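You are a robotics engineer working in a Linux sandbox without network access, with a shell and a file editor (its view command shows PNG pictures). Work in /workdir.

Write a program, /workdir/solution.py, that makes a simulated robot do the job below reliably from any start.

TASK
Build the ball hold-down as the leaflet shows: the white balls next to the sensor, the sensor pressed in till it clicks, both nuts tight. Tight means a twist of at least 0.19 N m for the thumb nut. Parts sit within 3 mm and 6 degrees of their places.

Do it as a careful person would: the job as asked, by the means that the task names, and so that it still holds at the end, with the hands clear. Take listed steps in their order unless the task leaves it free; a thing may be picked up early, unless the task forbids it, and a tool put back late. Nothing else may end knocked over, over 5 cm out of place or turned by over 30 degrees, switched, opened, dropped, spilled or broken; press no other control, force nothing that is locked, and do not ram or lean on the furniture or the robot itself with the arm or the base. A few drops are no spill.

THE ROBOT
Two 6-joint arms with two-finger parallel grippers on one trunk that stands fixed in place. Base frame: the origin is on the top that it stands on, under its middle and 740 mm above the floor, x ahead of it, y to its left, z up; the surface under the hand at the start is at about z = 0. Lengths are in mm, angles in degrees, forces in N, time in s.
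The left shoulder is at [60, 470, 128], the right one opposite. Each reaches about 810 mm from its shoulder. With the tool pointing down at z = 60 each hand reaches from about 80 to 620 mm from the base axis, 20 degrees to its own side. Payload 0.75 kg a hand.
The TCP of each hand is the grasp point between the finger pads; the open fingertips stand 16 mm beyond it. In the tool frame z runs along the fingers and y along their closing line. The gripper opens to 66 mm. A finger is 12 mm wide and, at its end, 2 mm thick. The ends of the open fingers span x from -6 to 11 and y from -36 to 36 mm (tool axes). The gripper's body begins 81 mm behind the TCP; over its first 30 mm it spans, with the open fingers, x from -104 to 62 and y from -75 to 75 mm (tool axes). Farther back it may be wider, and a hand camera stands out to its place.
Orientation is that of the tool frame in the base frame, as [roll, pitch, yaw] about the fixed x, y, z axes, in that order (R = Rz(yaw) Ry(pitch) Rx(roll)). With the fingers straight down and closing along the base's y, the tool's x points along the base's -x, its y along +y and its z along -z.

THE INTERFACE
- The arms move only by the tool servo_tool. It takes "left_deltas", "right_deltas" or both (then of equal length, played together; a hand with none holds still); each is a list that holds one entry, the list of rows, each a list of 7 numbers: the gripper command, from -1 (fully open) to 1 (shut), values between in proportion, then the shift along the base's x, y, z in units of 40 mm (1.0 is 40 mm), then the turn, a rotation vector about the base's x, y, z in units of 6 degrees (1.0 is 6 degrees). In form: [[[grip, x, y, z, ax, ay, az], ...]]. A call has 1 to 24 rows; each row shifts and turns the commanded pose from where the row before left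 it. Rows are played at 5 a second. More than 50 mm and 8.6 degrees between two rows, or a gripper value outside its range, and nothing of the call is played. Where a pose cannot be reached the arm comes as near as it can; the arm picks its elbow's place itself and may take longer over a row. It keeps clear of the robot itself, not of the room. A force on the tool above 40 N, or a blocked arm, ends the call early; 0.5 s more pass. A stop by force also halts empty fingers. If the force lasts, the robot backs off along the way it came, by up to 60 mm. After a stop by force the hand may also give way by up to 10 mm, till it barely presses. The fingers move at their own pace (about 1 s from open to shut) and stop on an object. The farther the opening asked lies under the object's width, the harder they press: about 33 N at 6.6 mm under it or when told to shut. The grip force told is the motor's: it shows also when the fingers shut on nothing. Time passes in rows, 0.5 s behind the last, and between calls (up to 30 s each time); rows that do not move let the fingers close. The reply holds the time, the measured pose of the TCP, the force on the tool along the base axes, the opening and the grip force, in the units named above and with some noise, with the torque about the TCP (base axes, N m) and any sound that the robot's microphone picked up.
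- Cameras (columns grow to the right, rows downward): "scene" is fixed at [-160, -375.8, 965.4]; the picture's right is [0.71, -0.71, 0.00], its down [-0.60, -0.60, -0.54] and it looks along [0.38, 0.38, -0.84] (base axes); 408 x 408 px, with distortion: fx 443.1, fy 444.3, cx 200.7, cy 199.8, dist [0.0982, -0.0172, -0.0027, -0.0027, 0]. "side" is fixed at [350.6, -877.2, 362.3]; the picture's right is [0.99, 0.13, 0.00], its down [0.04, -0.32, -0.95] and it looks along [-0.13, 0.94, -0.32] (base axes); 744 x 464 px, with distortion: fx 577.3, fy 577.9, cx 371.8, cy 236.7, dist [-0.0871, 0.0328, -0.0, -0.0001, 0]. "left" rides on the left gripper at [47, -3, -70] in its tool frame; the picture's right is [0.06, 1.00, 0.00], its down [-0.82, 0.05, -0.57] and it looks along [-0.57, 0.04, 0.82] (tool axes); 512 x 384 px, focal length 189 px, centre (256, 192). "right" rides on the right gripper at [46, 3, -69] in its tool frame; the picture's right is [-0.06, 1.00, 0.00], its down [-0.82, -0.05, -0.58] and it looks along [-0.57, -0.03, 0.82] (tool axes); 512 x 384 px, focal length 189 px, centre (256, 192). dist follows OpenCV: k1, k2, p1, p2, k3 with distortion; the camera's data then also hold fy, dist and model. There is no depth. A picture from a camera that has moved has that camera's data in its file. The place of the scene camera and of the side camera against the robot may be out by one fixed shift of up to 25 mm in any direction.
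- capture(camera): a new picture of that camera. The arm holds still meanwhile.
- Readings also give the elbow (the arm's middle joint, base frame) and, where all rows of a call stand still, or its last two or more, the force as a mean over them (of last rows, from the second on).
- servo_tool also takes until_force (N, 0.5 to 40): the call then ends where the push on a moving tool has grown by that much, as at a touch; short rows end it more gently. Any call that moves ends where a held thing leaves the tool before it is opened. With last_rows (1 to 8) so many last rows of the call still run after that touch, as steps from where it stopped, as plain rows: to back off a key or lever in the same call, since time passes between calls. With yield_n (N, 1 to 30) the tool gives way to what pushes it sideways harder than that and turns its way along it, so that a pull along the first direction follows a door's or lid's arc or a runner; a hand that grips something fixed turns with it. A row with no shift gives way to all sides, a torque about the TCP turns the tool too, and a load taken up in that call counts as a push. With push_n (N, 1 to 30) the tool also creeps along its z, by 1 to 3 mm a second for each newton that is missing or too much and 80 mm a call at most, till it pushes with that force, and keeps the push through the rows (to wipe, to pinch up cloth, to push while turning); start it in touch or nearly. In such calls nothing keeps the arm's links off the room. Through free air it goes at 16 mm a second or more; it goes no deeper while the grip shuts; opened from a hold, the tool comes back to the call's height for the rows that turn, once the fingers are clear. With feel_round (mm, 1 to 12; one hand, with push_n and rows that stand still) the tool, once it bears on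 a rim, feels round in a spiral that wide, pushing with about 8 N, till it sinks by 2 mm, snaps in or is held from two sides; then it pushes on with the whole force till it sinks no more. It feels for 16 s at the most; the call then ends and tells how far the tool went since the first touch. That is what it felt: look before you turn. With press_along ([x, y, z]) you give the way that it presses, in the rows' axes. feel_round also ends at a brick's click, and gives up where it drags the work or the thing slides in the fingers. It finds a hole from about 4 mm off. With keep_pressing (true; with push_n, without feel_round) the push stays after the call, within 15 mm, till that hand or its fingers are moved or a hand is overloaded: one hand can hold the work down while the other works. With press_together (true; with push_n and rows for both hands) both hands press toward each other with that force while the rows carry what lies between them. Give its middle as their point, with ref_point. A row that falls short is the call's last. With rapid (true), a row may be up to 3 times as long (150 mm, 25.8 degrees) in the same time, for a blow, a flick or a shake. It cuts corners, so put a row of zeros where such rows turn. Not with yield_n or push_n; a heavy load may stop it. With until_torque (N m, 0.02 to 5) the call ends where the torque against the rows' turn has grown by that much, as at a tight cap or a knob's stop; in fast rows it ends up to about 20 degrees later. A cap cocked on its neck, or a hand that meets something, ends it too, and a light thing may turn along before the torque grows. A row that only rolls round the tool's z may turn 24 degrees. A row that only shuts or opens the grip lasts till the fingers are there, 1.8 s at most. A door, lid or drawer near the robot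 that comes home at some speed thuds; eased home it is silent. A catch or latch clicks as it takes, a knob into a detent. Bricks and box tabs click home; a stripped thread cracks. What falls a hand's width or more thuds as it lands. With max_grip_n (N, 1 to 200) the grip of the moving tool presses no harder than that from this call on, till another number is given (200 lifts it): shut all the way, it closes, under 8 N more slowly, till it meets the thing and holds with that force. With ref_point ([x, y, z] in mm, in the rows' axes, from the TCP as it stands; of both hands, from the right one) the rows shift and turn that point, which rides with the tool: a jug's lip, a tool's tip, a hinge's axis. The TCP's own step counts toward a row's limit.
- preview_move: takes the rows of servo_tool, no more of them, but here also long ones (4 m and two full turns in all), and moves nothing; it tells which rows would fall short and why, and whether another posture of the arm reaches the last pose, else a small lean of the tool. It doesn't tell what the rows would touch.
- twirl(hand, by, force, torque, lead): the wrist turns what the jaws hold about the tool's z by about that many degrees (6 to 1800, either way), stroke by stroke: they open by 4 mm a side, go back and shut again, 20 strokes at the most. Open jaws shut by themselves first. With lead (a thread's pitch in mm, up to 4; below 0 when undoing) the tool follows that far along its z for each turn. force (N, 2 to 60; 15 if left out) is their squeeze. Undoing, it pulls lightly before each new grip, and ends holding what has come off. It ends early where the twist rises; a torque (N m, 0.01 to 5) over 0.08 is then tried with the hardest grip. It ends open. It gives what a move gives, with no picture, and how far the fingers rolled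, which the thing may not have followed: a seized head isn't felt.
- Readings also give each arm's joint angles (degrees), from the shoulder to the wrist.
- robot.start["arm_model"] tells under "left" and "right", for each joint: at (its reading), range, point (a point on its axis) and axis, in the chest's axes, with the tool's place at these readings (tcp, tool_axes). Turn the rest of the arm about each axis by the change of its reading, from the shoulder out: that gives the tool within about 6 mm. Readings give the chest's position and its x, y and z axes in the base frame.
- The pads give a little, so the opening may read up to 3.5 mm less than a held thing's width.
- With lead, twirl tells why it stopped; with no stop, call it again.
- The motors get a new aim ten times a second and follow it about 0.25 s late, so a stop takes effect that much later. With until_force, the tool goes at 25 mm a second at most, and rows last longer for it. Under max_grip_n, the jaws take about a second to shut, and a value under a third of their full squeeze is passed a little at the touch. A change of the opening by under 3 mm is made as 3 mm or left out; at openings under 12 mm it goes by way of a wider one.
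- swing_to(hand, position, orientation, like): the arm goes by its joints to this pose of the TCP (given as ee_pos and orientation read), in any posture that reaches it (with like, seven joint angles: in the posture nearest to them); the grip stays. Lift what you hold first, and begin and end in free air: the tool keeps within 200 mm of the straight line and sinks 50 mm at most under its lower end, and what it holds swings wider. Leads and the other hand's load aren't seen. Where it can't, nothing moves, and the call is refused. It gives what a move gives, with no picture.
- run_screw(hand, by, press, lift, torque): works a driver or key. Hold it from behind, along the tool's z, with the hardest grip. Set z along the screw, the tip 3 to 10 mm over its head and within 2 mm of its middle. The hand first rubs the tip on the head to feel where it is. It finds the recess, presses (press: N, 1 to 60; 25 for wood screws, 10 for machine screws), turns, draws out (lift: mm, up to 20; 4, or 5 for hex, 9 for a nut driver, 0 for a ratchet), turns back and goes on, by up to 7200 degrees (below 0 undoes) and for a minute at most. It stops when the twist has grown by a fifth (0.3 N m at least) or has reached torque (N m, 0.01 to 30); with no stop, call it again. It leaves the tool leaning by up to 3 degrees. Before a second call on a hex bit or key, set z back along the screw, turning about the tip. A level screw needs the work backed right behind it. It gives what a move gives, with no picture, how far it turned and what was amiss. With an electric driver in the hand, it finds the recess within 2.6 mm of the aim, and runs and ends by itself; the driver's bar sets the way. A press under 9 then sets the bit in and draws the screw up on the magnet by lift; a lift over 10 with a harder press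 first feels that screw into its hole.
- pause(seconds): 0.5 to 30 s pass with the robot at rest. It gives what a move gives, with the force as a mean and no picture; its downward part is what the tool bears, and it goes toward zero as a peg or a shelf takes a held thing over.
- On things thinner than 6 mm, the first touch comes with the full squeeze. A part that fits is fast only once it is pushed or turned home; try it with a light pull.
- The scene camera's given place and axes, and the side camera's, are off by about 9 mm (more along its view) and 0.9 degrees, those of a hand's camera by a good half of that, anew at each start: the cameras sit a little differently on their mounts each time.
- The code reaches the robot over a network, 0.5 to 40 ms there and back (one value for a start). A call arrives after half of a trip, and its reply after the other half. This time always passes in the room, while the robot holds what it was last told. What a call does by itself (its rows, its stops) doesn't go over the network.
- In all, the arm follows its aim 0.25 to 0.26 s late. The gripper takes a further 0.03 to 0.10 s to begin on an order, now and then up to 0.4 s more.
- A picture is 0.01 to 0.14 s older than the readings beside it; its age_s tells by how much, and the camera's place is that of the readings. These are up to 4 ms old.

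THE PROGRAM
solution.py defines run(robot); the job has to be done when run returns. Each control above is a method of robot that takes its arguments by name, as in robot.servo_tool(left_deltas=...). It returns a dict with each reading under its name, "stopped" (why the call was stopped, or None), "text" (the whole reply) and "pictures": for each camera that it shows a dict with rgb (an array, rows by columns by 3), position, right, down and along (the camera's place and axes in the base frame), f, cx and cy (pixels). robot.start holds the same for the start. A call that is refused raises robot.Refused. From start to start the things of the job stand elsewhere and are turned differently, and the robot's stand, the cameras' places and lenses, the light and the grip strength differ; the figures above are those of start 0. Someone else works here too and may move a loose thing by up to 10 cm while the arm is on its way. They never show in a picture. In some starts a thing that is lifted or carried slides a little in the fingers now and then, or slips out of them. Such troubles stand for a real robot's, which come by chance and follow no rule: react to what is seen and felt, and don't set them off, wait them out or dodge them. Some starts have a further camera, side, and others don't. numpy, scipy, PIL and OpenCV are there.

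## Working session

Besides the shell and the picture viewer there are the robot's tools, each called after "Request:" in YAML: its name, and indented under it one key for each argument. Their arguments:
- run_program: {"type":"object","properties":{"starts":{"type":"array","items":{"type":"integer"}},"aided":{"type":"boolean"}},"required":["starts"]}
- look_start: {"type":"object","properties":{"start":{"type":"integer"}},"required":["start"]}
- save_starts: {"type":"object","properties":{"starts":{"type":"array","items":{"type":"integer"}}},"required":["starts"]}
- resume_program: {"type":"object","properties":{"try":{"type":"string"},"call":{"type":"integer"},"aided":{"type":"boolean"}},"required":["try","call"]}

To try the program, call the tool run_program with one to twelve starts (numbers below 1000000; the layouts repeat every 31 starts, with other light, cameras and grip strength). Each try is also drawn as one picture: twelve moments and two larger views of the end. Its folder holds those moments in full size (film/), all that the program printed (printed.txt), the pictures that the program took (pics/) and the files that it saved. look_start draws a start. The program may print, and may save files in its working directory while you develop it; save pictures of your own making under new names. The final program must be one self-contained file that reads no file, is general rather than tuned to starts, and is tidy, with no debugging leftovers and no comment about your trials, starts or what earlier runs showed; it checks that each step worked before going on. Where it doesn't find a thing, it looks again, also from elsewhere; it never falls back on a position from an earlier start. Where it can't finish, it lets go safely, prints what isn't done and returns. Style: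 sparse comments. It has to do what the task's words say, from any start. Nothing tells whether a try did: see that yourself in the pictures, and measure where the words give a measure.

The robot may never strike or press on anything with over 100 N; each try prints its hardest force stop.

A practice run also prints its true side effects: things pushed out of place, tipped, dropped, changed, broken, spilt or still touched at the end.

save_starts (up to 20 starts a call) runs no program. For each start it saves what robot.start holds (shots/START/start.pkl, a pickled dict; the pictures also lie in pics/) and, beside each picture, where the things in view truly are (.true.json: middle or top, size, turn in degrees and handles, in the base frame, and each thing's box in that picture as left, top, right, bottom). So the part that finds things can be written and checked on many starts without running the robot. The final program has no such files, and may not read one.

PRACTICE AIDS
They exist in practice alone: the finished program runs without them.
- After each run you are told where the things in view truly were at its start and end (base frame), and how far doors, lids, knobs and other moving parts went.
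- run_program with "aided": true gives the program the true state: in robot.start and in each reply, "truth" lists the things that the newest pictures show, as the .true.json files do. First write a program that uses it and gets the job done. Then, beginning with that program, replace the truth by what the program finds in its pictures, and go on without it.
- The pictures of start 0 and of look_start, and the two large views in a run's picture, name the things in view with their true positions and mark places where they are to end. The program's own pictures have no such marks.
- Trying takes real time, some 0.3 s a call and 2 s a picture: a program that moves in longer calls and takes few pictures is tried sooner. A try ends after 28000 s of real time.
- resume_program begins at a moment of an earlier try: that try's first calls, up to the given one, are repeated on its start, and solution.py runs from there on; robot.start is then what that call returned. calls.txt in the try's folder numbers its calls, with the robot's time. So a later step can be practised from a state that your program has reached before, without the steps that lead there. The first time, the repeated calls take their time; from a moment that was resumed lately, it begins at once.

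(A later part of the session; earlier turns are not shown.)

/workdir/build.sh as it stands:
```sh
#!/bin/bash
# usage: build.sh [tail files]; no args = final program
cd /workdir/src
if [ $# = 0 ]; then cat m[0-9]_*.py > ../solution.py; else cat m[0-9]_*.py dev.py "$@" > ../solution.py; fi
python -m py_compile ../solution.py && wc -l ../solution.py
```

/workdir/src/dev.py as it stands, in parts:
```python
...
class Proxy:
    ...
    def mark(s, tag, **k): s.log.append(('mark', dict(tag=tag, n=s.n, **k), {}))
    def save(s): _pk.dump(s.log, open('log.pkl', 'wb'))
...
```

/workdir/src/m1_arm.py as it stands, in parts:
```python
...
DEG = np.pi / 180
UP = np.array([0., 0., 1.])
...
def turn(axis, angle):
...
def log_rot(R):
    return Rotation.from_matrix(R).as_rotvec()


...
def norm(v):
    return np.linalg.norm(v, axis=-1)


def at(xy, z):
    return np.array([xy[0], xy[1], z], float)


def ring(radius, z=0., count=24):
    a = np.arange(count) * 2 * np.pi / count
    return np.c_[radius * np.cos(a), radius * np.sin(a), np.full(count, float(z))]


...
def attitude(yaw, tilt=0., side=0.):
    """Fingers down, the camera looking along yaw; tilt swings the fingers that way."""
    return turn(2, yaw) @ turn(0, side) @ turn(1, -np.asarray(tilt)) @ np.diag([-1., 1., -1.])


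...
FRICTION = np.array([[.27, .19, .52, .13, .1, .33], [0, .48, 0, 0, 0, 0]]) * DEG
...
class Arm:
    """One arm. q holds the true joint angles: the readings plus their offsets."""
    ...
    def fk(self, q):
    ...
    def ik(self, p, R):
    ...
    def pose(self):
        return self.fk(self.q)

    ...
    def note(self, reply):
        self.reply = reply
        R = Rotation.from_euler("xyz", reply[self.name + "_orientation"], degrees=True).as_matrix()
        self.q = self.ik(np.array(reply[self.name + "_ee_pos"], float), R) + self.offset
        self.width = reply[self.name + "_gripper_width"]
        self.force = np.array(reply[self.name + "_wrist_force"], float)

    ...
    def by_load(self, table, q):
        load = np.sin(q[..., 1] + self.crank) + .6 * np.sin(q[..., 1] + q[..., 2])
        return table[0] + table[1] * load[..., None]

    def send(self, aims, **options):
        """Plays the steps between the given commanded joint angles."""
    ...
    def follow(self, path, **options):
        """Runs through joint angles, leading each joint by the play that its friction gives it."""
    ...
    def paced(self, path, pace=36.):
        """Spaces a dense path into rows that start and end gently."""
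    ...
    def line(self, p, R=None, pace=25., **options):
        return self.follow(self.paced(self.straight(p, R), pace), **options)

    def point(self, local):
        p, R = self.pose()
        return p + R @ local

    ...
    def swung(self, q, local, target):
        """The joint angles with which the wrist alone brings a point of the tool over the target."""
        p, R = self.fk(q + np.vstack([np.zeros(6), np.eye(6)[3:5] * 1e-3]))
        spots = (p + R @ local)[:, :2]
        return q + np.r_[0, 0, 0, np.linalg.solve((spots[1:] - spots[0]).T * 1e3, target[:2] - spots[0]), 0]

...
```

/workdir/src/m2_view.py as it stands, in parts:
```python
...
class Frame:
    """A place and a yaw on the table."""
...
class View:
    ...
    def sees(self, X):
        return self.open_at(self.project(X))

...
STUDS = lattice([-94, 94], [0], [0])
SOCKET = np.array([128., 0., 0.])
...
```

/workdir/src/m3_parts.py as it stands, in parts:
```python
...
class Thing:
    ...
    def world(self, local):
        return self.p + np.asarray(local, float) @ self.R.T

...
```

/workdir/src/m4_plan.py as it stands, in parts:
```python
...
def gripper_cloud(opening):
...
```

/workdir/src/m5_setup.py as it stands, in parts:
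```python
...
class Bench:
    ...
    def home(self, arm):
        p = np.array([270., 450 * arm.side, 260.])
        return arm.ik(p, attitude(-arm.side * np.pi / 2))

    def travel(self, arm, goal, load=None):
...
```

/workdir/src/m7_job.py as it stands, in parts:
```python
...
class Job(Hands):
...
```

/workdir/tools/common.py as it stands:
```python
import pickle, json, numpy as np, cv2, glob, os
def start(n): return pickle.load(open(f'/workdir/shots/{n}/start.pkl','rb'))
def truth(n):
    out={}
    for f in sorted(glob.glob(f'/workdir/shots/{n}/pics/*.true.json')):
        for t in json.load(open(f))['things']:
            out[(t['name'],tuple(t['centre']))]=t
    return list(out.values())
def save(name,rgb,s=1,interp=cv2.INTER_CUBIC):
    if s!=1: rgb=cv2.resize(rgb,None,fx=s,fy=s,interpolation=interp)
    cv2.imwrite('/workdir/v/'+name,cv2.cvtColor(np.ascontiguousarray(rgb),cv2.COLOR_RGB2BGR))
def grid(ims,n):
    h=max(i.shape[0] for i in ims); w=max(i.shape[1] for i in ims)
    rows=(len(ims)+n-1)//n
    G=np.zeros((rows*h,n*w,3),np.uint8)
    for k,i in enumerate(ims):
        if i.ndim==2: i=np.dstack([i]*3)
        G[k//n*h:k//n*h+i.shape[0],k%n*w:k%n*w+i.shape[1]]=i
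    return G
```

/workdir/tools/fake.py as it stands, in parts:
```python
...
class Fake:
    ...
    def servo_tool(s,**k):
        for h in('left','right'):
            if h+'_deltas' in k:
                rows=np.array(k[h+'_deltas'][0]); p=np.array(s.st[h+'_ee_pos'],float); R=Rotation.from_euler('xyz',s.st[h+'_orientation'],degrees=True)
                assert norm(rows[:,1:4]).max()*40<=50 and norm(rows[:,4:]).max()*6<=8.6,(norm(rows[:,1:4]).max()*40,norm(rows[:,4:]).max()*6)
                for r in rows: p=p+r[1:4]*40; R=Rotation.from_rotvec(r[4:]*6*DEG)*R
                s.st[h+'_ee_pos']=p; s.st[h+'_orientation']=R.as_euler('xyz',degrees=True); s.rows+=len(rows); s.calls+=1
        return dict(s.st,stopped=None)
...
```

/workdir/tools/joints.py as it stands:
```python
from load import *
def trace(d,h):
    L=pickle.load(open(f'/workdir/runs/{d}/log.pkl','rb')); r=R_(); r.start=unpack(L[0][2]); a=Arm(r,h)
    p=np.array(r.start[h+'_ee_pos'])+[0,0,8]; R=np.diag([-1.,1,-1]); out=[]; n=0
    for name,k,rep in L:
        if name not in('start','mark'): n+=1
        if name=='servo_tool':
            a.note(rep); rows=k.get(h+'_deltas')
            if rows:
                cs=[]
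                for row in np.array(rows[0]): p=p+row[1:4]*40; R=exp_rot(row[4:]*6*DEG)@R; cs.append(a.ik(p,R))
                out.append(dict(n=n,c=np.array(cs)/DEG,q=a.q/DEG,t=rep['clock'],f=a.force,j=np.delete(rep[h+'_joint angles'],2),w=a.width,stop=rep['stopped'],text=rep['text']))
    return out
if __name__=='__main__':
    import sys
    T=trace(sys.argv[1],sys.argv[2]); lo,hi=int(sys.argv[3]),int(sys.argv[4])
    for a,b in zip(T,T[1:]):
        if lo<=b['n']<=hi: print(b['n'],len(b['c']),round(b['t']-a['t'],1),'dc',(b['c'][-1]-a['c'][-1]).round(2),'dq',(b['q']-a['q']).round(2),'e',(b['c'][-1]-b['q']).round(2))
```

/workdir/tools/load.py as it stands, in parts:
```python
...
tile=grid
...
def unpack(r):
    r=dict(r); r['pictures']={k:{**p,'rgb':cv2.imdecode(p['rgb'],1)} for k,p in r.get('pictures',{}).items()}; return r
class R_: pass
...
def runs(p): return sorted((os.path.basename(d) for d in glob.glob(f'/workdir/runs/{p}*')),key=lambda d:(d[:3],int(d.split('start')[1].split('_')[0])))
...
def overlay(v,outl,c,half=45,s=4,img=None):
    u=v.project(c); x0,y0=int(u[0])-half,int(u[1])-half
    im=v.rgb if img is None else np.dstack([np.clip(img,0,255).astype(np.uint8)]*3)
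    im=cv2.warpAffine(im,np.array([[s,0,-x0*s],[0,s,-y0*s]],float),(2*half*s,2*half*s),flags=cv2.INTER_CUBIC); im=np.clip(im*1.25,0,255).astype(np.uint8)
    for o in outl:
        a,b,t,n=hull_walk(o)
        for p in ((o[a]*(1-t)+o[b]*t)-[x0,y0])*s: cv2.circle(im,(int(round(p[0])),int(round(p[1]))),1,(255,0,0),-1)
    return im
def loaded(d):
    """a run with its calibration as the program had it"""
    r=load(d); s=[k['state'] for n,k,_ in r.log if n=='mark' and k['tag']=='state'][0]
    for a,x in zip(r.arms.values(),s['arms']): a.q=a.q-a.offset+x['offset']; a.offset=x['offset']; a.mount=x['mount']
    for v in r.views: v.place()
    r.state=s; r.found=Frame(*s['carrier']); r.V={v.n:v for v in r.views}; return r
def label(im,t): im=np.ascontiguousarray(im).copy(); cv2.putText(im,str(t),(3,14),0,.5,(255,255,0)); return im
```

View /workdir/v/a.png

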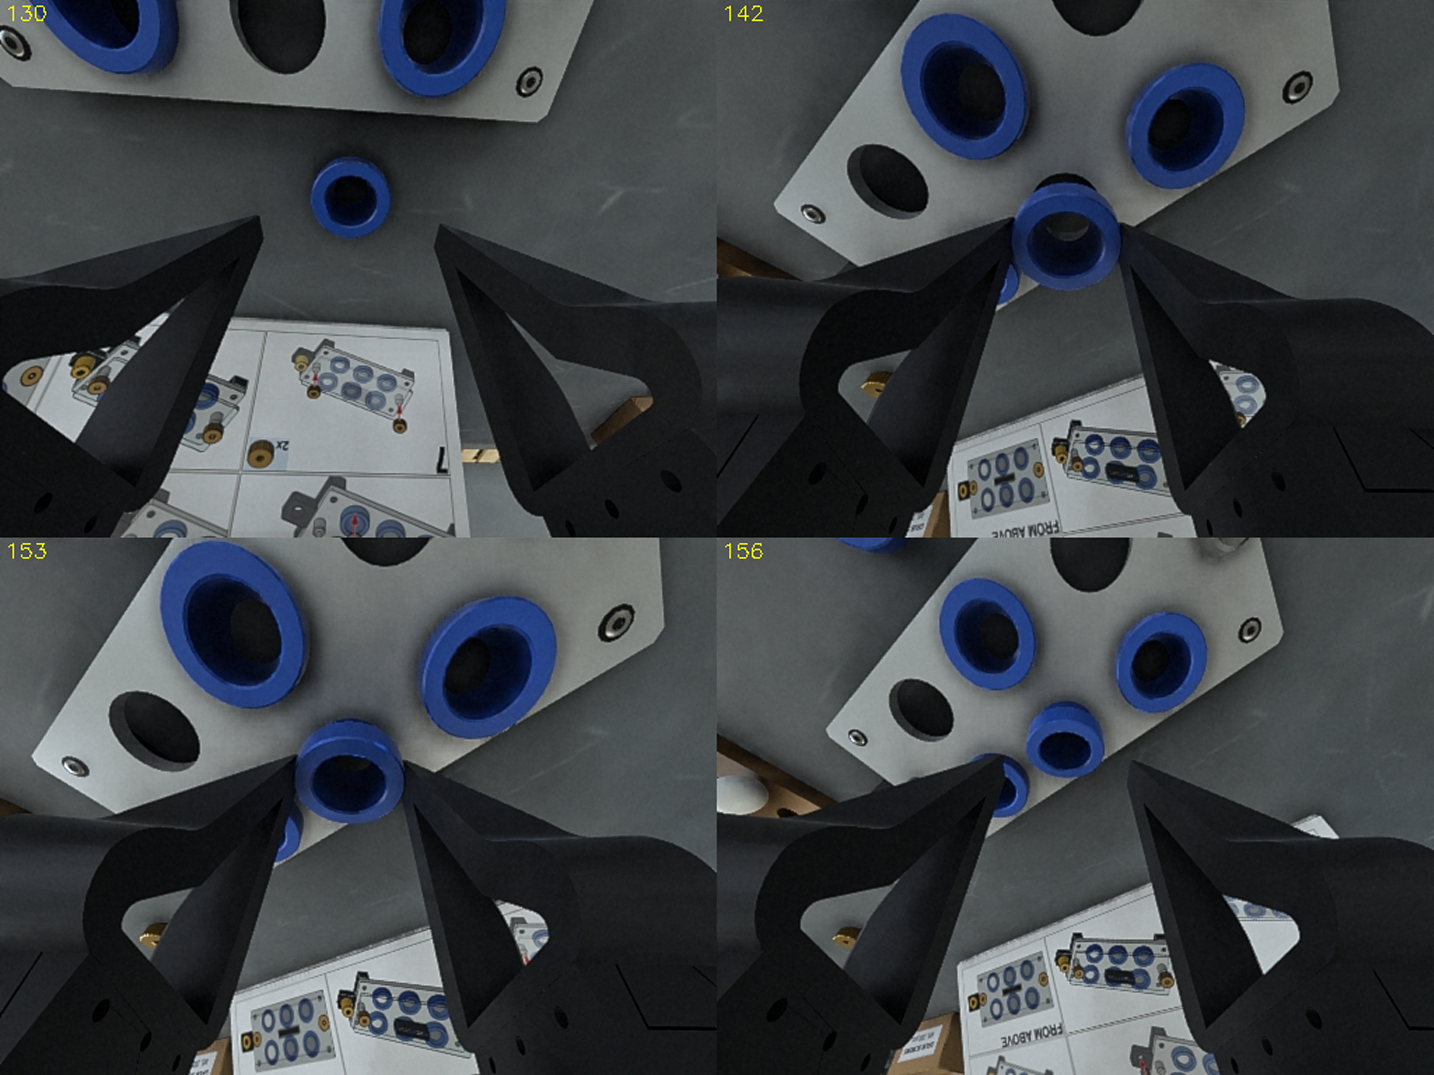

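```bash
cd /workdir/tools; cat > a.py <<'E'
from joints import *
D=[]
for d in runs('009'):
    for h in('left','right'):
        T=trace(d,h); r=R_(); r.start=start(0); A=Arm(r,h)
        for a,b in zip(T,T[1:]):
            if norm(b['f'])>7 or len(b['c'])<2: continue
            c=np.vstack([a['c'][-1:],b['c']]); dc=np.diff(c,axis=0); last=np.array([ (dc[abs(dc[:,j])>.02,j][-1] if (abs(dc[:,j])>.02).any() else 0) for j in range(6)])
            p,R=A.fk(b['q']*DEG); 
            D.append(dict(k=(d,h),n=b['n'],q=b['q'],e=b['c'][-1]-b['q'],dq=b['q']-a['q'],last=last,rows=len(dc),p=p,R=R,A=A))
keys=sorted({x['k'] for x in D})
for j in range(6):
    for lo,hi in((.25,1.5),(1.5,500)):
        S=[x for x in D if lo<abs(x['dq'][j])<hi and np.sign(x['last'][j])==np.sign(x['dq'][j])]
        q=np.array([x['q'] for x in S])*DEG; cr=S[0]['A'].crank
        load=np.sin(q[:,1]+cr)+.6*np.sin(q[:,1]+q[:,2]); fore=np.sin(q[:,1]+q[:,2]); s=np.sign([x['last'][j] for x in S]); v=np.clip([x['last'][j] for x in S],-3,3)
        K=np.array([[x['k']==k for k in keys] for x in S],float); y=np.array([x['e'][j] for x in S])
        F=np.c_[s,s*(load-1),v-s*abs(v).mean(),load,fore]; X=np.c_[F,K]; w=np.linalg.lstsq(X,y,rcond=None)[0]; res=y-X@w
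        ac=[(a,b) for a,b,u,v in zip(res,res[1:],S,S[1:]) if u['k']==v['k'] and v['n']-u['n']<3]; ac=np.corrcoef(np.array(ac).T)[0,1]
        print(j,lo,len(S),'band,band*load,speed,load,fore',w[:5].round(2),'sd',res.std().round(2),'ac',ac.round(2),'mean|v|',abs(v).mean().round(2))
E
python a.py
```

```text
0 0.25 47 band,band*load,speed,load,fore [ 0.24  0.18  0.09 -2.93 11.03] sd 0.8 ac 0.01 mean|v| 0.28
0 1.5 105 band,band*load,speed,load,fore [ 0.24  0.21  0.06  0.02 -0.64] sd 0.24 ac 0.01 mean|v| 1.44
1 0.25 99 band,band*load,speed,load,fore [  1.27  -2.3    1.68 -13.98  20.82] sd 5.49 ac 0.11 mean|v| 0.99
1 1.5 175 band,band*load,speed,load,fore [  1.65   1.91   0.87 -10.66  26.24] sd 7.48 ac 0.55 mean|v| 1.47
2 0.25 121 band,band*load,speed,load,fore [ 0.55 -0.64 -0.12 -1.88  4.04] sd 0.66 ac 0.46 mean|v| 0.98
2 1.5 197 band,band*load,speed,load,fore [ 0.32  0.86 -0.11 -1.88  4.43] sd 1.31 ac 0.26 mean|v| 1.6
3 0.25 141 band,band*load,speed,load,fore [ 1.08 -6.44 18.47  6.41 -1.54] sd 12.98 ac -0.3 mean|v| 0.27
3 1.5 52 band,band*load,speed,load,fore [ 0.18  0.04  0.13 -0.04  1.43] sd 0.19 ac -0.07 mean|v| 1.34
4 0.25 122 band,band*load,speed,load,fore [  0.98  -3.73   2.45   5.59 -14.15] sd 2.44 ac -0.06 mean|v| 0.5
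4 1.5 206 band,band*load,speed,load,fore [ -0.44   2.68  -0.21   5.37 -10.31] sd 4.22 ac 0.04 mean|v| 1.46
5 0.25 127 band,band*load,speed,load,fore [ 0.23  0.02  0.1   0.27 -1.44] sd 0.25 ac 0.33 mean|v| 0.53
5 1.5 106 band,band*load,speed,load,fore [ 0.31 -0.05  0.04  0.06 -0.16] sd 0.29 ac 0.22 mean|v| 2.02
```

```bash
cd /workdir/tools; python - <<'E'
from joints import *
T=trace('009_start5','left')
for a,b in zip(T,T[1:]):
    if 172<=b['n']<=186: print(b['n'],len(b['c']),round(b['t']-a['t'],1),'c',b['c'][-1].round(0),'q',b['q'].round(0),b['j'].round(0),b['stop'],[l for l in b['text'].split('\n') if not l.startswith(('left_','right','chest','clock','left joints'))])
r=R_(); r.start=start(0); A=Arm(r,'left'); print(A.limits/DEG,A.crank/DEG)
E
sed -i "s/if norm(b\['f'\])>7 or len(b\['c'\])<2: continue/if norm(b['f'])>7 or len(b['c'])<2 or (d=='009_start5' and b['n']>170): continue/" a.py; python a.py
```

```text
172 19 4.6 c [-18. -49. 157.  -1.  61.  -1.] q [-17. -50. 158.  -2.  62.   1.] [ 17. -50. 158.   2.  62.  -1.] None []
174 4 1.5 c [-17. -43. 162.  -2.  51.   1.] q [-17. -45. 162.  -2.  52.   2.] [ 17. -45. 162.   2.  52.  -2.] None []
175 3 0.8 c [-16. -40. 164.  -2.  45.   1.] q [-17. -45. 162.  -2.  52.   2.] [ 17. -45. 162.   2.  52.  -2.] None ["left hand out of reach, approached as far as the arm can: row 1 (row 1: the arm would meet the robot's body; short by 9.0 mm and 0.0 degrees)"]
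176 2 0.7 c [-16. -35. 167.  -1.  38.   1.] q [-17. -45. 162.  -2.  52.   2.] [ 17. -45. 162.   2.  52.  -2.] None ["left hand out of reach, approached as far as the arm can: row 1 (row 1: the arm would meet the robot's body; short by 17.0 mm and 1.0 degrees)"]
177 2 0.8 c [-15. -29. 168.  -1.  31.   1.] q [-17. -45. 162.  -2.  52.   2.] [ 17. -45. 162.   2.  52.  -2.] None ["left hand out of reach, approached as far as the arm can: row 1 (row 1: the arm would meet the robot's body; short by 18.0 mm and 1.0 degrees)"]
178 2 0.7 c [-15. -22. 170.  -1.  23.   1.] q [-17. -45. 162.  -2.  52.   2.] [ 17. -45. 162.   2.  52.  -2.] None ["left hand out of reach, approached as far as the arm can: row 1 (row 1: the arm would meet the robot's body; short by 17.0 mm and 1.0 degrees)"]
179 4 1.4 c [-14. -36. 166.  -0.  39.   0.] q [-16. -50. 157.  -2.  62.   1.] [ 16. -50. 157.   2.  62.  -1.] None []
180 2 1.2 c [-15. -33. 166.  -0.  37.   1.] q [-16. -48. 157.  -2.  61.   2.] [ 16. -48. 157.   2.  61.  -2.] None []
182 4 1.5 c [-14. -22. 170.  -1.  22.   1.] q [-15. -45. 162.  -2.  52.   3.] [ 15. -45. 162.   2.  53.  -3.] None []
183 2 1.0 c [-16. -21. 170.   1.  21.  -2.] q [-17. -45. 162.  -1.  52.   0.] [ 17. -45. 162.   2.  52.  -0.] None []
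184 3 0.7 c [-14. -13. 171.  -0.  12.   1.] q [-17. -45. 162.  -1.  52.   0.] [ 17. -45. 162.   1.  52.  -0.] None ["left hand out of reach, approached as far as the arm can: row 1 (row 1: the arm would meet the robot's body; short by 8.0 mm and 0.0 degrees)"]
185 2 0.8 c [-14.  -4. 171.  -7.   2.   9.] q [-17. -45. 162.  -1.  52.   0.] [ 17. -45. 162.   1.  52.  -0.] None ["left hand out of reach, approached as far as the arm can: row 1 (row 1: the arm would meet the robot's body; short by 17.0 mm and 0.0 degrees)"]
186 2 0.7 c [ -13.    6.  171. -176.    7.  179.] q [-17. -45. 162.  -1.  52.   0.] [ 17. -45. 162.   1.  52.  -0.] None ["left hand out of reach, approached as far as the arm can: row 1 (row 1: the arm would meet the robot's body; short by 18.0 mm and 0.0 degrees)"]
[[-171.    171.  ]
 [-100.     66.  ]
 [  24.23  174.  ]
 [-171.    171.  ]
 [-101.    122.  ]
 [-171.    171.  ]] 11.225865824470118
0 0.25 42 band,band*load,speed,load,fore [ 0.23 -0.09  0.14 -0.25  0.84] sd 0.14 ac 0.26 mean|v| 0.29
0 1.5 103 band,band*load,speed,load,fore [ 0.24  0.03  0.01  0.08 -0.3 ] sd 0.18 ac -0.03 mean|v| 1.45
1 0.25 97 band,band*load,speed,load,fore [ 0.6   0.53  0.02 -0.75 -0.73] sd 0.22 ac 0.57 mean|v| 0.96
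1 1.5 168 band,band*load,speed,load,fore [ 0.64  0.54  0.08 -0.9  -1.6 ] sd 0.29 ac 0.02 mean|v| 1.42
2 0.25 120 band,band*load,speed,load,fore [ 0.43 -0.11  0.03 -0.83  1.1 ] sd 0.34 ac 0.53 mean|v| 0.98
2 1.5 192 band,band*load,speed,load,fore [ 0.47  0.06  0.03 -0.29  0.62] sd 0.52 ac 0.03 mean|v| 1.61
3 0.25 136 band,band*load,speed,load,fore [ 0.08 -0.09  0.16  0.04  0.09] sd 0.13 ac 0.44 mean|v| 0.25
3 1.5 51 band,band*load,speed,load,fore [ 0.19  0.04  0.13 -0.05  1.42] sd 0.19 ac -0.07 mean|v| 1.36
4 0.25 120 band,band*load,speed,load,fore [ 0.05 -0.05  0.25  0.37 -0.18] sd 0.27 ac 0.56 mean|v| 0.48
4 1.5 201 band,band*load,speed,load,fore [ 0.15 -0.03  0.06  0.24 -0.41] sd 0.36 ac 0.09 mean|v| 1.43
5 0.25 123 band,band*load,speed,load,fore [ 0.26 -0.12  0.09  0.03 -0.83] sd 0.22 ac 0.29 mean|v| 0.54
5 1.5 104 band,band*load,speed,load,fore [ 0.3   0.02  0.03 -0.03 -0.3 ] sd 0.26 ac 0.21 mean|v| 2.02
```

```bash
cd /workdir; cat > src/x2.py <<'E'
def run(robot):
    robot = Proxy(robot)
    try:
        b = Job(robot); a = b.arms[0]; b.travel(b.arms[1], b.home(b.arms[1]))
        p = np.array([300., 10, 110]); b.room.leaflet = Frame(np.array([500., 0, 0])); b.travel(a, a.ik(p, attitude(a.bearing(p))))
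        def row(t=(0, 0, 0), w=(0, 0, 0)): return [-1] + [x / 40 for x in t] + [x / 6 for x in w]
        C = {'tinyrot': lambda s: [row(w=(0, 0, s * 1e-3))], 'tinytr': lambda s: [row((0, 0, s * 1e-2))],
             'rot.05': lambda s: [row(w=(0, 0, s * .05))], 'rot.2': lambda s: [row(w=(0, 0, s * .2))], 'tr.3': lambda s: [row((0, 0, s * .3))], 'tr1.5': lambda s: [row((0, 0, s * 1.5))],
             'trz10': lambda s: [row((0, 0, 10)), row((0, 0, -10))], 'rot2': lambda s: [row(w=(0, 0, 2)), row(w=(0, 0, -2))],
             'both': lambda s: [row((0, 0, 10), (0, 0, 2)), row((0, 0, -10), (0, 0, -2))],
             'both+tiny': lambda s: [row((0, 0, 10), (0, 0, 2)), row((0, 0, -10), (0, 0, -2))] + [row((0, 0, .01), (0, 0, .001))] * 4,
             'both+zero': lambda s: [row((0, 0, 10), (0, 0, 2)), row((0, 0, -10), (0, 0, -2))] + [row()] * 4}
        for name, f in C.items():
            Q = []; P = []
            for i in range(13):
                a.note(robot.servo_tool(left_deltas=[f(1 - 2 * (i % 2))])); Q.append(a.q / DEG); P.append(a.pose()[0])
            print(name, ' '.join('%.2f' % x for x in np.std(Q[1:], 0)), '|', ' '.join('%.2f' % x for x in np.std(P[1:], 0)))
        p = np.array([300., 400, 110]); b.travel(a, a.ik(p, attitude(0.)))
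        for bearing in (-90, -17, 30):
            for yaw, tilt in ((0, 0), (45, 0), (90, 0), (150, 0), (0, -15), (0, -35), (0, 20), (0, 50), (90, 30)):
                R = attitude((bearing + yaw) * DEG, tilt * DEG); d = turn(2, bearing * DEG)[:, 0]; p0, R0 = a.pose()
                r0 = 420 if tilt == 50 else 300 if tilt > 0 else 250
                rows = [row(at(a.shoulder + r0 * d, 16) - p0, log_rot(R @ R0.T) / DEG)] + [row(-8 * d)] * 23
                robot.mark('pv', bearing=bearing, yaw=yaw, tilt=tilt, r0=r0)
                robot.preview_move(left_deltas=[rows])
    except Exception: _tb.print_exc()
    finally: robot.save()
E
./build.sh x2.py
```

```text
1285 ../solution.py
```

Request:
run_program:
  starts: [0]

```text
start 0: the program ran to its end; ended at 154 s after 174 calls; force stops 0; side effects: none; picture: runs/011_start0/film.png
truly, at the start (base frame, mm): ball carrier middle [332.0, 40.0, 31.0], turned -90.0 degrees; ball cup middle [237.0, 53.0, 11.0], turned -2.0 degrees; ball cup middle [425.0, 87.0, 11.0], turned -97.0 degrees; ball cup middle [131.0, 79.0, 11.0], turned -92.0 degrees; ball cup middle [95.0, 288.0, 11.0], turned -65.0 degrees; ball cup middle [395.0, 256.0, 11.0], turned 5.0 degrees; ball cup middle [189.0, 254.0, 11.0], turned -124.0 degrees; steel ball middle [266.0, -180.0, 25.0], turned -56.0 degrees; steel ball middle [140.0, -167.0, 13.0], turned -153.0 degrees; steel ball middle [300.0, -245.0, 22.0], turned -84.0 degrees; steel ball middle [178.0, -213.0, 13.0], turned 92.0 degrees; nylon ball middle [265.0, -134.0, 25.0], turned -29.0 degrees; nylon ball middle [251.0, -251.0, 22.0], turned -84.0 degrees; ball cover middle [373.0, 412.0, 14.0], turned -35.0 degrees; thumb nut middle [397.0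, -177.0, 7.0], turned -144.0 degrees; thumb nut middle [401.0, -284.0, 7.0], turned 128.0 degrees
truly, at the end (base frame, mm): ball carrier middle [332.0, 40.0, 31.0], turned -90.0 degrees; ball cup middle [237.0, 53.0, 11.0], turned -2.0 degrees; ball cup middle [425.0, 87.0, 11.0], turned -97.0 degrees; ball cup middle [131.0, 79.0, 11.0], turned -92.0 degrees; ball cup middle [95.0, 288.0, 11.0], turned -65.0 degrees; ball cup middle [395.0, 256.0, 11.0], turned 5.0 degrees; ball cup middle [189.0, 254.0, 11.0], turned -124.0 degrees; steel ball middle [266.0, -180.0, 25.0], turned -56.0 degrees; steel ball middle [140.0, -167.0, 13.0], turned -153.0 degrees; steel ball middle [300.0, -245.0, 22.0], turned -84.0 degrees; steel ball middle [178.0, -213.0, 13.0], turned 92.0 degrees; nylon ball middle [265.0, -134.0, 25.0], turned -29.0 degrees; nylon ball middle [251.0, -251.0, 22.0], turned -84.0 degrees; ball cover middle [373.0, 412.0, 14.0], turned -35.0 degrees; thumb nut middle [397.0, -177.0, 7.0], turned -144.0 degrees; thumb nut middle [401.0, -284.0, 7.0], turned 128.0 degrees
tinyrot 0.01 0.06 0.08 0.05 0.07 0.04 | 0.09 0.16 0.14
tinytr 0.01 0.01 0.02 0.00 0.02 0.01 | 0.09 0.08 0.15
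rot.05 0.02 0.06 0.09 0.00 0.07 0.03 | 0.12 0.27 0.10
rot.2 0.05 0.02 0.09 0.00 0.03 0.05 | 0.57 0.13 0.60
tr.3 0.02 0.02 0.04 0.00 0.06 0.02 | 0.13 0.23 0.09
tr1.5 0.01 0.03 0.05 0.00 0.09 0.03 | 0.18 0.27 0.16
trz10 0.01 0.03 0.30 0.00 0.20 0.04 | 0.35 0.61 1.57
rot2 0.01 0.04 0.24 0.03 0.19 0.11 | 0.38 0.67 1.10
both 0.01 0.02 0.27 0.10 0.21 0.13 | 0.25 0.54 1.36
both+tiny 0.02 0.06 0.21 0.09 0.30 0.10 | 0.37 0.33 1.08
both+zero 0.02 0.04 0.23 0.11 0.11 0.16 | 0.32 0.76 1.27
```

```bash
cd /workdir/tools; cat > a.py <<'E'
from load import *
import re
L=pickle.load(open(f'/workdir/runs/011_start0/log.pkl','rb')); r=R_(); r.start=unpack(L[0][2]); a=Arm(r,'left'); first=True
for name,k,rep in L:
    if name=='mark': m=k
    if name=='preview_move':
        if first: print(rep); first=False
        t=rep['text']; f=re.search(r'row[s]? (\d+)',t); i=int(f.group(1)) if f else 25
        rr=m['r0']-8*(i-2); R=attitude((m['bearing']+m['yaw'])*DEG,m['tilt']*DEG); p=at(a.shoulder+rr*turn(2,m['bearing']*DEG)[:,0],16); q=a.ik(p,R)
        X=p+gripper_cloud(66)@R.T; rad=norm((X-a.shoulder)[:,:2]); j=rad.argmin()
        print(m['bearing'],m['yaw'],m['tilt'],'last ok r',rr,(q/DEG).round(),'nearest',rad[j].round(),X[j,2].round(),re.search(r'\(row \d+: ([^;]*)',t).group(1) if '(row' in t else t[:60])
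E
python a.py
```

```text
{'stopped': None, 'text': "left hand would fall short: row 13, 14, 15, 16, 17, 18, 19, 20, 21, 22, 23, 24 (row 13: the arm would meet the robot's body; short by 10.0 mm and 0.0 degrees; no clear posture reaches the last pose from here)", 'left hand would fall short': "row 13, 14, 15, 16, 17, 18, 19, 20, 21, 22, 23, 24 (row 13: the arm would meet the robot's body; short by 10.0 mm and 0.0 degrees; no clear posture reaches the last pose from here)", 'pictures': {}}
-90 0 0 last ok r 162 [-90. -20. 156.   0.  44.  -0.] nearest 100.0 96.0 the arm would meet the robot's body
-90 45 0 last ok r 162 [-90. -20. 156.   0.  44. -45.] nearest 66.0 97.0 the arm would meet the robot's body
-90 90 0 last ok r 178 [-90. -17. 153.   0.  44. -90.] nearest 103.0 97.0 the arm would meet the robot's body
-90 150 0 last ok r 162 [ -90.  -20.  156.    0.   44. -150.] nearest 23.0 136.0 the arm would meet the robot's body
-90 0 -15 last ok r 130 [-90. -14. 153.  -0.  57.  -0.] nearest 86.0 92.0 the arm would meet the robot's body
-90 0 -35 last ok r 122 [-90.   1. 144.  -0.  70.  -0.] nearest 107.0 102.0 the arm would meet the robot's body
-90 0 20 last ok r 204 [-90. -23. 162.   0.  22.  -0.] nearest 88.0 203.0 the arm would meet the robot's body
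-90 0 50 last ok r 428 [ -90.   13.  137. -180.   21. -180.] nearest 234.0 120.0 the arm can't take that pose from this posture
-90 90 30 last ok r 188 [-118.   -4.  148.   32.   56. -141.] nearest 113.0 110.0 the arm would meet the robot's body
-17 0 0 last ok r 138 [-17. -26. 160.   0.  46.  -0.] nearest 76.0 96.0 the arm would meet the robot's body
-17 45 0 last ok r 170 [-17. -18. 154.   0.  44. -45.] nearest 74.0 97.0 the arm would meet the robot's body
-17 90 0 last ok r 178 [-17. -17. 153.   0.  44. -90.] nearest 103.0 97.0 the arm would meet the robot's body
-17 150 0 last ok r 170 [ -17.  -18.  154.    0.   44. -150.] nearest 31.0 136.0 the arm would meet the robot's body
-17 0 -15 last ok r 130 [-17. -14. 153.   0.  57.  -0.] nearest 86.0 92.0 the arm would meet the robot's body
-17 0 -35 last ok r 122 [-17.   1. 144.  -0.  70.   0.] nearest 107.0 102.0 the arm would meet the robot's body
-17 0 20 last ok r 204 [-17. -23. 162.  -0.  22.   0.] nearest 88.0 203.0 the arm would meet the robot's body
-17 0 50 last ok r 428 [ -17.   13.  137. -180.   21.  180.] nearest 234.0 120.0 the arm can't take that pose from this posture
-17 90 30 last ok r 188 [ -45.   -4.  148.   32.   56. -141.] nearest 113.0 110.0 the arm would meet the robot's body
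30 0 0 last ok r 138 [ 30. -26. 160.   0.  46.  -0.] nearest 76.0 96.0 the arm would meet the robot's body
30 45 0 last ok r 178 [ 30. -17. 153.   0.  44. -45.] nearest 82.0 97.0 the arm would meet the robot's body
30 90 0 last ok r 178 [ 30. -17. 153.   0.  44. -90.] nearest 103.0 97.0 the arm would meet the robot's body
30 150 0 last ok r 162 [  30.  -20.  156.    0.   44. -150.] nearest 23.0 136.0 the arm would meet the robot's body
30 0 -15 last ok r 122 [ 30. -16. 154.   0.  57.   0.] nearest 78.0 92.0 the arm would meet the robot's body
30 0 -35 last ok r 114 [ 30.   0. 146.   0.  69.   0.] nearest 99.0 102.0 the arm would meet the robot's body
30 0 20 last ok r 204 [ 30. -23. 162.  -0.  22.   0.] nearest 88.0 203.0 the arm would meet the robot's body
30 0 50 last ok r 428 [  30.   13.  137. -180.   21.  180.] nearest 234.0 120.0 the arm can't take that pose from this posture
30 90 30 last ok r 188 [   2.   -4.  148.   32.   56. -141.] nearest 113.0 110.0 the arm would meet the robot's body
```

```bash
cd /workdir; cat > src/x2.py <<'E'
def run(robot):
    robot = Proxy(robot)
    rng = np.random.default_rng(1)
    try:
        b = Job(robot); a = b.arms[0]; b.travel(b.arms[1], b.home(b.arms[1]))
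        p0 = np.array([300., 20, 110]); b.room.leaflet = Frame(np.array([500., 0, 0])); R = attitude(a.bearing(p0)); b.travel(a, a.ik(p0, R))
        tip = np.array([0, 0, 30.])
        def step(dq, lead, gain=1., centre=False):
            band = a.by_load(FRICTION, a.q)
            slack = np.where(abs(dq) > .03 * DEG, np.sign(dq) * band * lead, 0 * a.slack if centre else a.slack)
            a.send([a.q + a.slack] + [a.q + gain * dq + slack] * 2); a.slack = slack
        for name, lead, gain, centre in (('cur', 1, 1, False), ('centre', 1, 1, True), ('c.6', .6, .7, True), ('n.6', .6, .7, False), ('c0', 0, 1, True)):
            E = []; D = []
            for i in range(7):
                p = p0 + np.r_[rng.normal(0, 15, 2), 0]; a.line(p + 30 * UP, R); a.line(p, R); T = p + R @ tip; e = [norm((a.point(tip) - T)[:2])]
                for k in range(4):
                    if e[-1] > .3: step(a.swung(a.q, tip, T) - a.q, lead, gain, centre)
                    e.append(norm((a.point(tip) - T)[:2]))
                E.append(e); before = a.point(tip)
                if i % 2: a.line(a.pose()[0] - 5 * UP, pace=2.5)
                else:
                    q = a.q.copy(); q[1] += 5 / 520; a.follow(a.paced(np.array([a.q, a.swung(q, tip, before)]), 2.5))
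                D.append(a.point(tip) - before)
            D = np.array(D)
            print(name, ' '.join('%.2f' % x for x in np.sqrt(np.mean(np.square(E), 0))), '| shoulder', norm(D[::2, :2]), D[::2, 2], 'line', norm(D[1::2, :2]), D[1::2, 2])
    except Exception: _tb.print_exc()
    finally: robot.save()
E
./build.sh x2.py
```

```text
1285 ../solution.py
```

Request:
run_program:
  starts: [0,13]

```text
start 0: the program ran to its end; ended at 277 s after 235 calls; force stops 0; side effects: none; picture: runs/012_start0/film.png
truly, at the start (base frame, mm): ball carrier middle [332.0, 40.0, 31.0], turned -90.0 degrees; ball cup middle [237.0, 53.0, 11.0], turned -2.0 degrees; ball cup middle [425.0, 87.0, 11.0], turned -97.0 degrees; ball cup middle [131.0, 79.0, 11.0], turned -92.0 degrees; ball cup middle [95.0, 288.0, 11.0], turned -65.0 degrees; ball cup middle [395.0, 256.0, 11.0], turned 5.0 degrees; ball cup middle [189.0, 254.0, 11.0], turned -124.0 degrees; steel ball middle [266.0, -180.0, 25.0], turned -56.0 degrees; steel ball middle [140.0, -167.0, 13.0], turned -153.0 degrees; steel ball middle [300.0, -245.0, 22.0], turned -84.0 degrees; steel ball middle [178.0, -213.0, 13.0], turned 92.0 degrees; nylon ball middle [265.0, -134.0, 25.0], turned -29.0 degrees; nylon ball middle [251.0, -251.0, 22.0], turned -84.0 degrees; ball cover middle [373.0, 412.0, 14.0], turned -35.0 degrees; thumb nut middle [397.0, -177.0, 7.0], turned -144.0 degrees; thumb nut middle [401.0, -284.0, 7.0], turned 128.0 degrees
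truly, at the end (base frame, mm): ball carrier middle [332.0, 40.0, 31.0], turned -90.0 degrees; ball cup middle [237.0, 53.0, 11.0], turned -2.0 degrees; ball cup middle [425.0, 87.0, 11.0], turned -97.0 degrees; ball cup middle [131.0, 79.0, 11.0], turned -92.0 degrees; ball cup middle [95.0, 288.0, 11.0], turned -65.0 degrees; ball cup middle [395.0, 256.0, 11.0], turned 5.0 degrees; ball cup middle [189.0, 254.0, 11.0], turned -124.0 degrees; steel ball middle [266.0, -180.0, 25.0], turned -56.0 degrees; steel ball middle [140.0, -167.0, 13.0], turned -153.0 degrees; steel ball middle [300.0, -245.0, 22.0], turned -84.0 degrees; steel ball middle [178.0, -213.0, 13.0], turned 92.0 degrees; nylon ball middle [265.0, -134.0, 25.0], turned -29.0 degrees; nylon ball middle [251.0, -251.0, 22.0], turned -84.0 degrees; ball cover middle [373.0, 412.0, 14.0], turned -35.0 degrees; thumb nut middle [397.0, -177.0, 7.0], turned -144.0 degrees; thumb nut middle [401.0, -284.0, 7.0], turned 128.0 degrees
cur 2.29 1.32 0.96 1.15 1.32 | shoulder [1.1 1.  0.7 2.6] [-3.8 -1.4 -2.6 -1.6] line [2.5 0.6 2.3] [-9.4 -3.7 -2. ]
centre 1.69 0.99 1.05 1.08 1.40 | shoulder [2.3 0.9 1.4 1.8] [-0.1 -5.8 -2.7 -4.2] line [2.1 1.2 3.1] [-5.5 -7.  -9.3]
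c.6 1.45 1.49 1.15 0.44 0.36 | shoulder [1.1 1.8 1.2 1.4] [-7.1 -4.6 -4.5 -6.7] line [2.6 1.7 0. ] [-8.9 -4.5 -6.1]
n.6 1.48 1.24 1.18 0.70 0.82 | shoulder [1.4 0.8 0.6 0.7] [-5.6 -5.3 -4.  -2.6] line [1.6 1.6 2.3] [-2.9 -1.5 -1.9]
c0 1.34 1.07 1.04 1.23 1.15 | shoulder [1.2 1.2 0.7 0.7] [-5.  -4.7 -6.3 -4.6] line [0.4 0.5 1.5] [-8.9 -9.1 -7.3]

start 13: the program ran to its end; ended at 266 s after 229 calls; force stops 0; side effects: none; picture: runs/012_start13/film.png
truly, at the start (base frame, mm): ball carrier middle [260.0, 45.0, 31.0], turned -90.0 degrees; ball cup middle [124.0, 37.0, 11.0], turned -167.0 degrees; ball cup middle [261.0, 264.0, 11.0], turned -23.0 degrees; ball cup middle [369.0, 176.0, 11.0], turned 147.0 degrees; ball cup middle [69.0, 152.0, 11.0], turned -33.0 degrees; ball cup middle [145.0, 241.0, 11.0], turned 18.0 degrees; ball cup middle [258.0, 348.0, 11.0], turned -23.0 degrees; steel ball middle [209.0, -196.0, 25.0], turned -135.0 degrees; steel ball middle [99.0, -104.0, 13.0], turned -56.0 degrees; steel ball middle [205.0, -265.0, 25.0], turned 16.0 degrees; steel ball middle [50.0, -175.0, 13.0], turned -48.0 degrees; nylon ball middle [152.0, -65.0, 13.0], turned 74.0 degrees; nylon ball middle [117.0, -216.0, 13.0], turned -40.0 degrees; ball cover middle [392.0, 418.0, 14.0], turned -65.0 degrees; thumb nut middle [401.0, 17.0, 7.0], turned -162.0 degrees; thumb nut middle [320.0, -259.0, 7.0], turned 88.0 degrees
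truly, at the end (base frame, mm): ball carrier middle [260.0, 45.0, 31.0], turned -90.0 degrees; ball cup middle [124.0, 37.0, 11.0], turned -167.0 degrees; ball cup middle [261.0, 264.0, 11.0], turned -23.0 degrees; ball cup middle [369.0, 176.0, 11.0], turned 147.0 degrees; ball cup middle [69.0, 152.0, 11.0], turned -33.0 degrees; ball cup middle [145.0, 241.0, 11.0], turned 18.0 degrees; ball cup middle [258.0, 348.0, 11.0], turned -23.0 degrees; steel ball middle [209.0, -196.0, 25.0], turned -135.0 degrees; steel ball middle [99.0, -104.0, 13.0], turned -56.0 degrees; steel ball middle [205.0, -265.0, 25.0], turned 16.0 degrees; steel ball middle [50.0, -175.0, 13.0], turned -48.0 degrees; nylon ball middle [152.0, -65.0, 13.0], turned 74.0 degrees; nylon ball middle [117.0, -216.0, 13.0], turned -40.0 degrees; ball cover middle [392.0, 418.0, 14.0], turned -65.0 degrees; thumb nut middle [401.0, 17.0, 7.0], turned -162.0 degrees; thumb nut middle [320.0, -259.0, 7.0], turned 88.0 degrees
cur 1.34 1.75 0.66 1.02 1.21 | shoulder [0.5 0.6 1.6 0.6] [-2.5 -4.  -2.7 -3.9] line [2.7 0.3 0.2] [-5.7 -4.3 -5.1]
centre 0.90 1.11 0.95 0.72 1.07 | shoulder [2.1 0.5 2.  1.4] [-3.7 -6.5 -2.2 -2.3] line [0.5 1.1 1.4] [-5.1 -6.9 -3.6]
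c.6 1.26 1.49 1.24 0.73 1.03 | shoulder [1.4 1.  2.2 2.2] [-6.6 -7.1 -5.6 -4.7] line [1.3 1.8 1.7] [-5.8 -4.9 -3. ]
n.6 1.60 1.14 0.75 0.92 1.17 | shoulder [0.4 1.5 1.6 1. ] [-3.9 -3.8 -3.8 -5.7] line [3.1 2.3 2.6] [-1.5 -2.4 -0.4]
c0 1.40 0.98 0.98 1.11 0.77 | shoulder [0.2 2.  1.5 1.6] [-5.1 -3.  -4.  -8.4] line [1.7 2.4 1.1] [-7.6 -7.5 -4.4]
```

```bash
cd /workdir/tools; cat > a.py <<'E'
from joints import *
import matplotlib; matplotlib.use('Agg'); import matplotlib.pyplot as plt
T=trace('012_start0','left')[2:]
f,ax=plt.subplots(4,1,figsize=(16,11))
for a,j in zip(ax,(2,3,4,0)):
    c=np.array([t['c'][-1][j] for t in T]); q=np.array([t['q'][j] for t in T]); dq=np.r_[0,np.diff(q)]; dc=np.r_[0,np.diff(c)]; e=c-q
    x=np.arange(len(T)); big=np.array([len(t['c'])>2 for t in T])
    a.plot(x,e,'k-',lw=.4); a.scatter(x,e,c=np.where(dq>.06,'r',np.where(dq<-.06,'b','0.7')),s=np.where(big,70,20)); a.plot(x,np.clip(dc,-1,1)*.3+np.median(e),'g+'); a.set_xlim(0,130); a.set_ylabel(str(j))
plt.tight_layout(); plt.savefig('../v/a.png',dpi=85)
E
python a.py
```

```text
Traceback (most recent call last):
  File "/workdir/tools/a.py", line 2, in <module>
    import matplotlib; matplotlib.use('Agg'); import matplotlib.pyplot as plt
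    ^^^^^^^^^^^^^^^^^
ModuleNotFoundError: No module named 'matplotlib'
```

```bash
cd /workdir/tools; cat > a.py <<'E'
from joints import *
T=trace('012_start0','left')[2:]
im=np.full((1000,1500,3),255,np.uint8)
for k,j in enumerate((0,1,2,3,4)):
    c=np.array([t['c'][-1][j] for t in T]); q=np.array([t['q'][j] for t in T]); dq=np.r_[0,np.diff(q)]; dc=np.r_[0,np.diff(c)]; e=c-q; e-=np.median(e)
    y0=100+200*k
    for g in(-.5,0,.5): cv2.line(im,(0,int(y0-g*90)),(1500,int(y0-g*90)),(200,200,200))
    for i in range(1,135):
        P=(11*i,int(y0-e[i]*90)); cv2.line(im,(11*i-11,int(y0-e[i-1]*90)),P,(120,120,120),1,cv2.LINE_AA)
        cv2.circle(im,P,5 if len(T[i]['c'])>2 else 3,(255,0,0) if dq[i]>.06 else (0,0,255) if dq[i]<-.06 else (0,160,0),-1)
save('a.png',im)
E
python a.py
```

```text
(no output)
```

View /workdir/v/a.png

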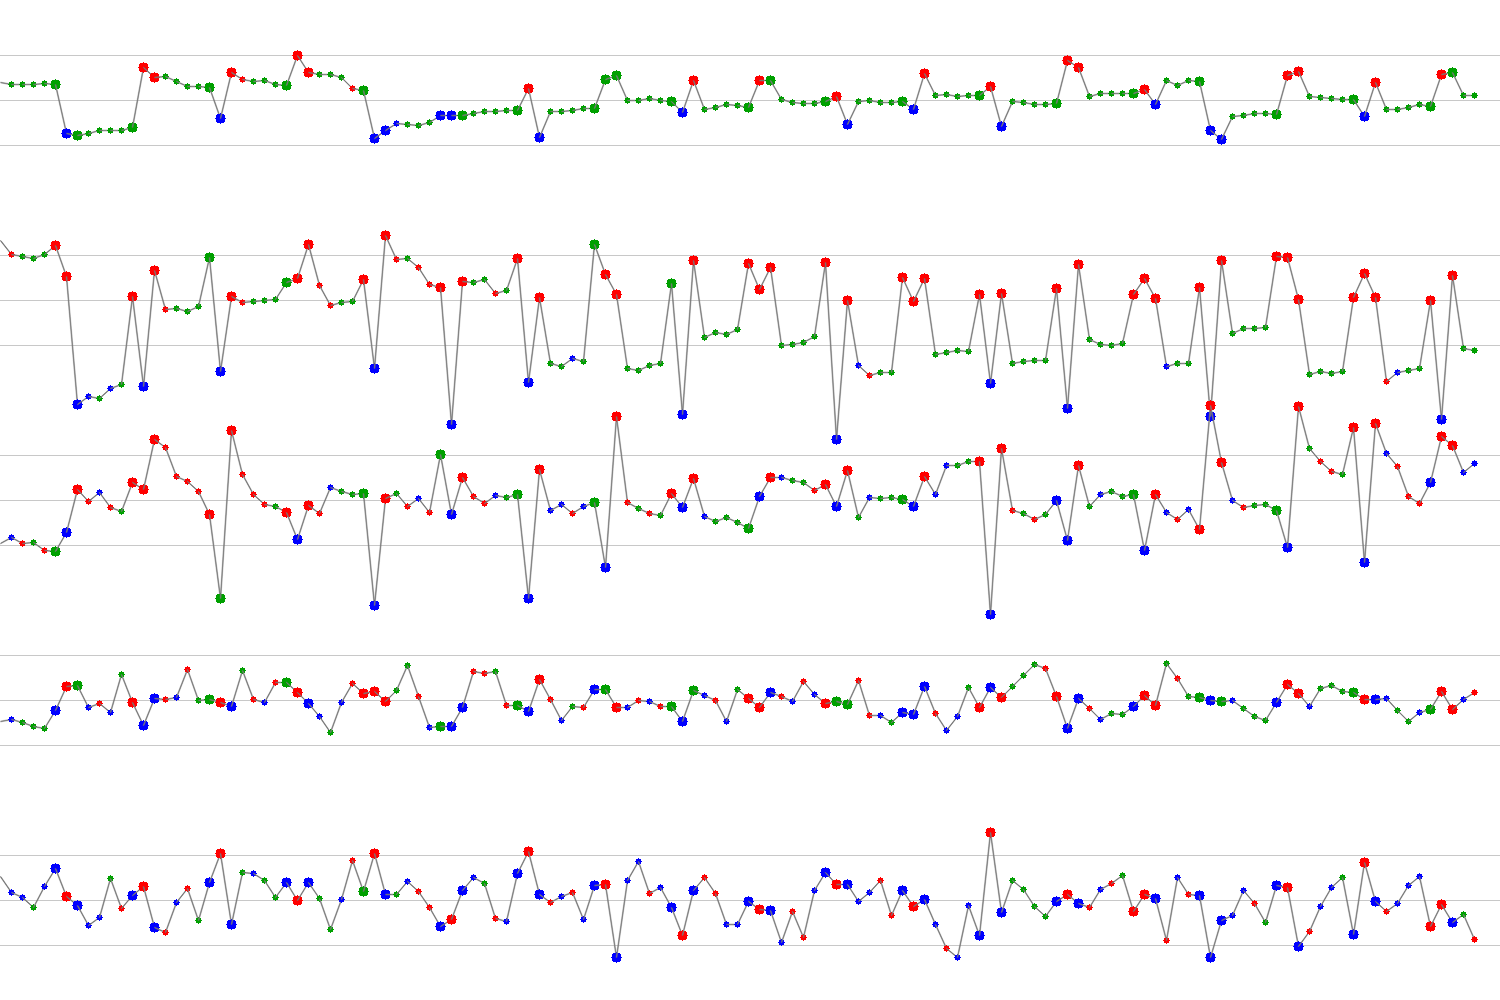

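```bash
cd /workdir/tools; cat > a.py <<'E'
from load import *
ims=[]
for n in range(31):
    s=start(n)
    if 'side' not in s['pictures']: continue
    c=[t for t in json.load(open(glob.glob(f'/workdir/shots/{n}/pics/*side.true.json')[0]))['things'] if t['name']=='ball carrier']
    if c and (abs(c[0]['yaw'])<35 or abs(c[0]['yaw'])>145):
        l,t,r,b=c[0]['box']; ims.append(label(cv2.resize(s['pictures']['side']['rgb'][t-5:b+8,l-8:r+8],None,fx=3.5,fy=3.5,interpolation=cv2.INTER_CUBIC),(n,c[0]['yaw'])))
ims=[np.clip(255*(i/255.)**.7,0,255).astype(np.uint8) for i in ims[:4]]
r=loaded('009_start13'); P=r.found.world(SOCKET); S=r.found.world(STUDS+[0,0,25]); out=[]
for X in (P,S[0],S[1]):
    vs=sorted((v for v in r.views[2:] if v.sees(X+ring(12)).all()),key=lambda v:norm(v.C-X))[:2]
    out+=[overlay(v,[],X,30,4) for v in vs]
a=tile(ims,2); b=tile(out,6); W=max(a.shape[1],b.shape[1]); pad=lambda i:np.pad(i,((0,0),(0,W-i.shape[1]),(0,0)))
save('a.png',np.vstack([pad(a),pad(b)]))
E
python a.py
```

```text
(no output)
```

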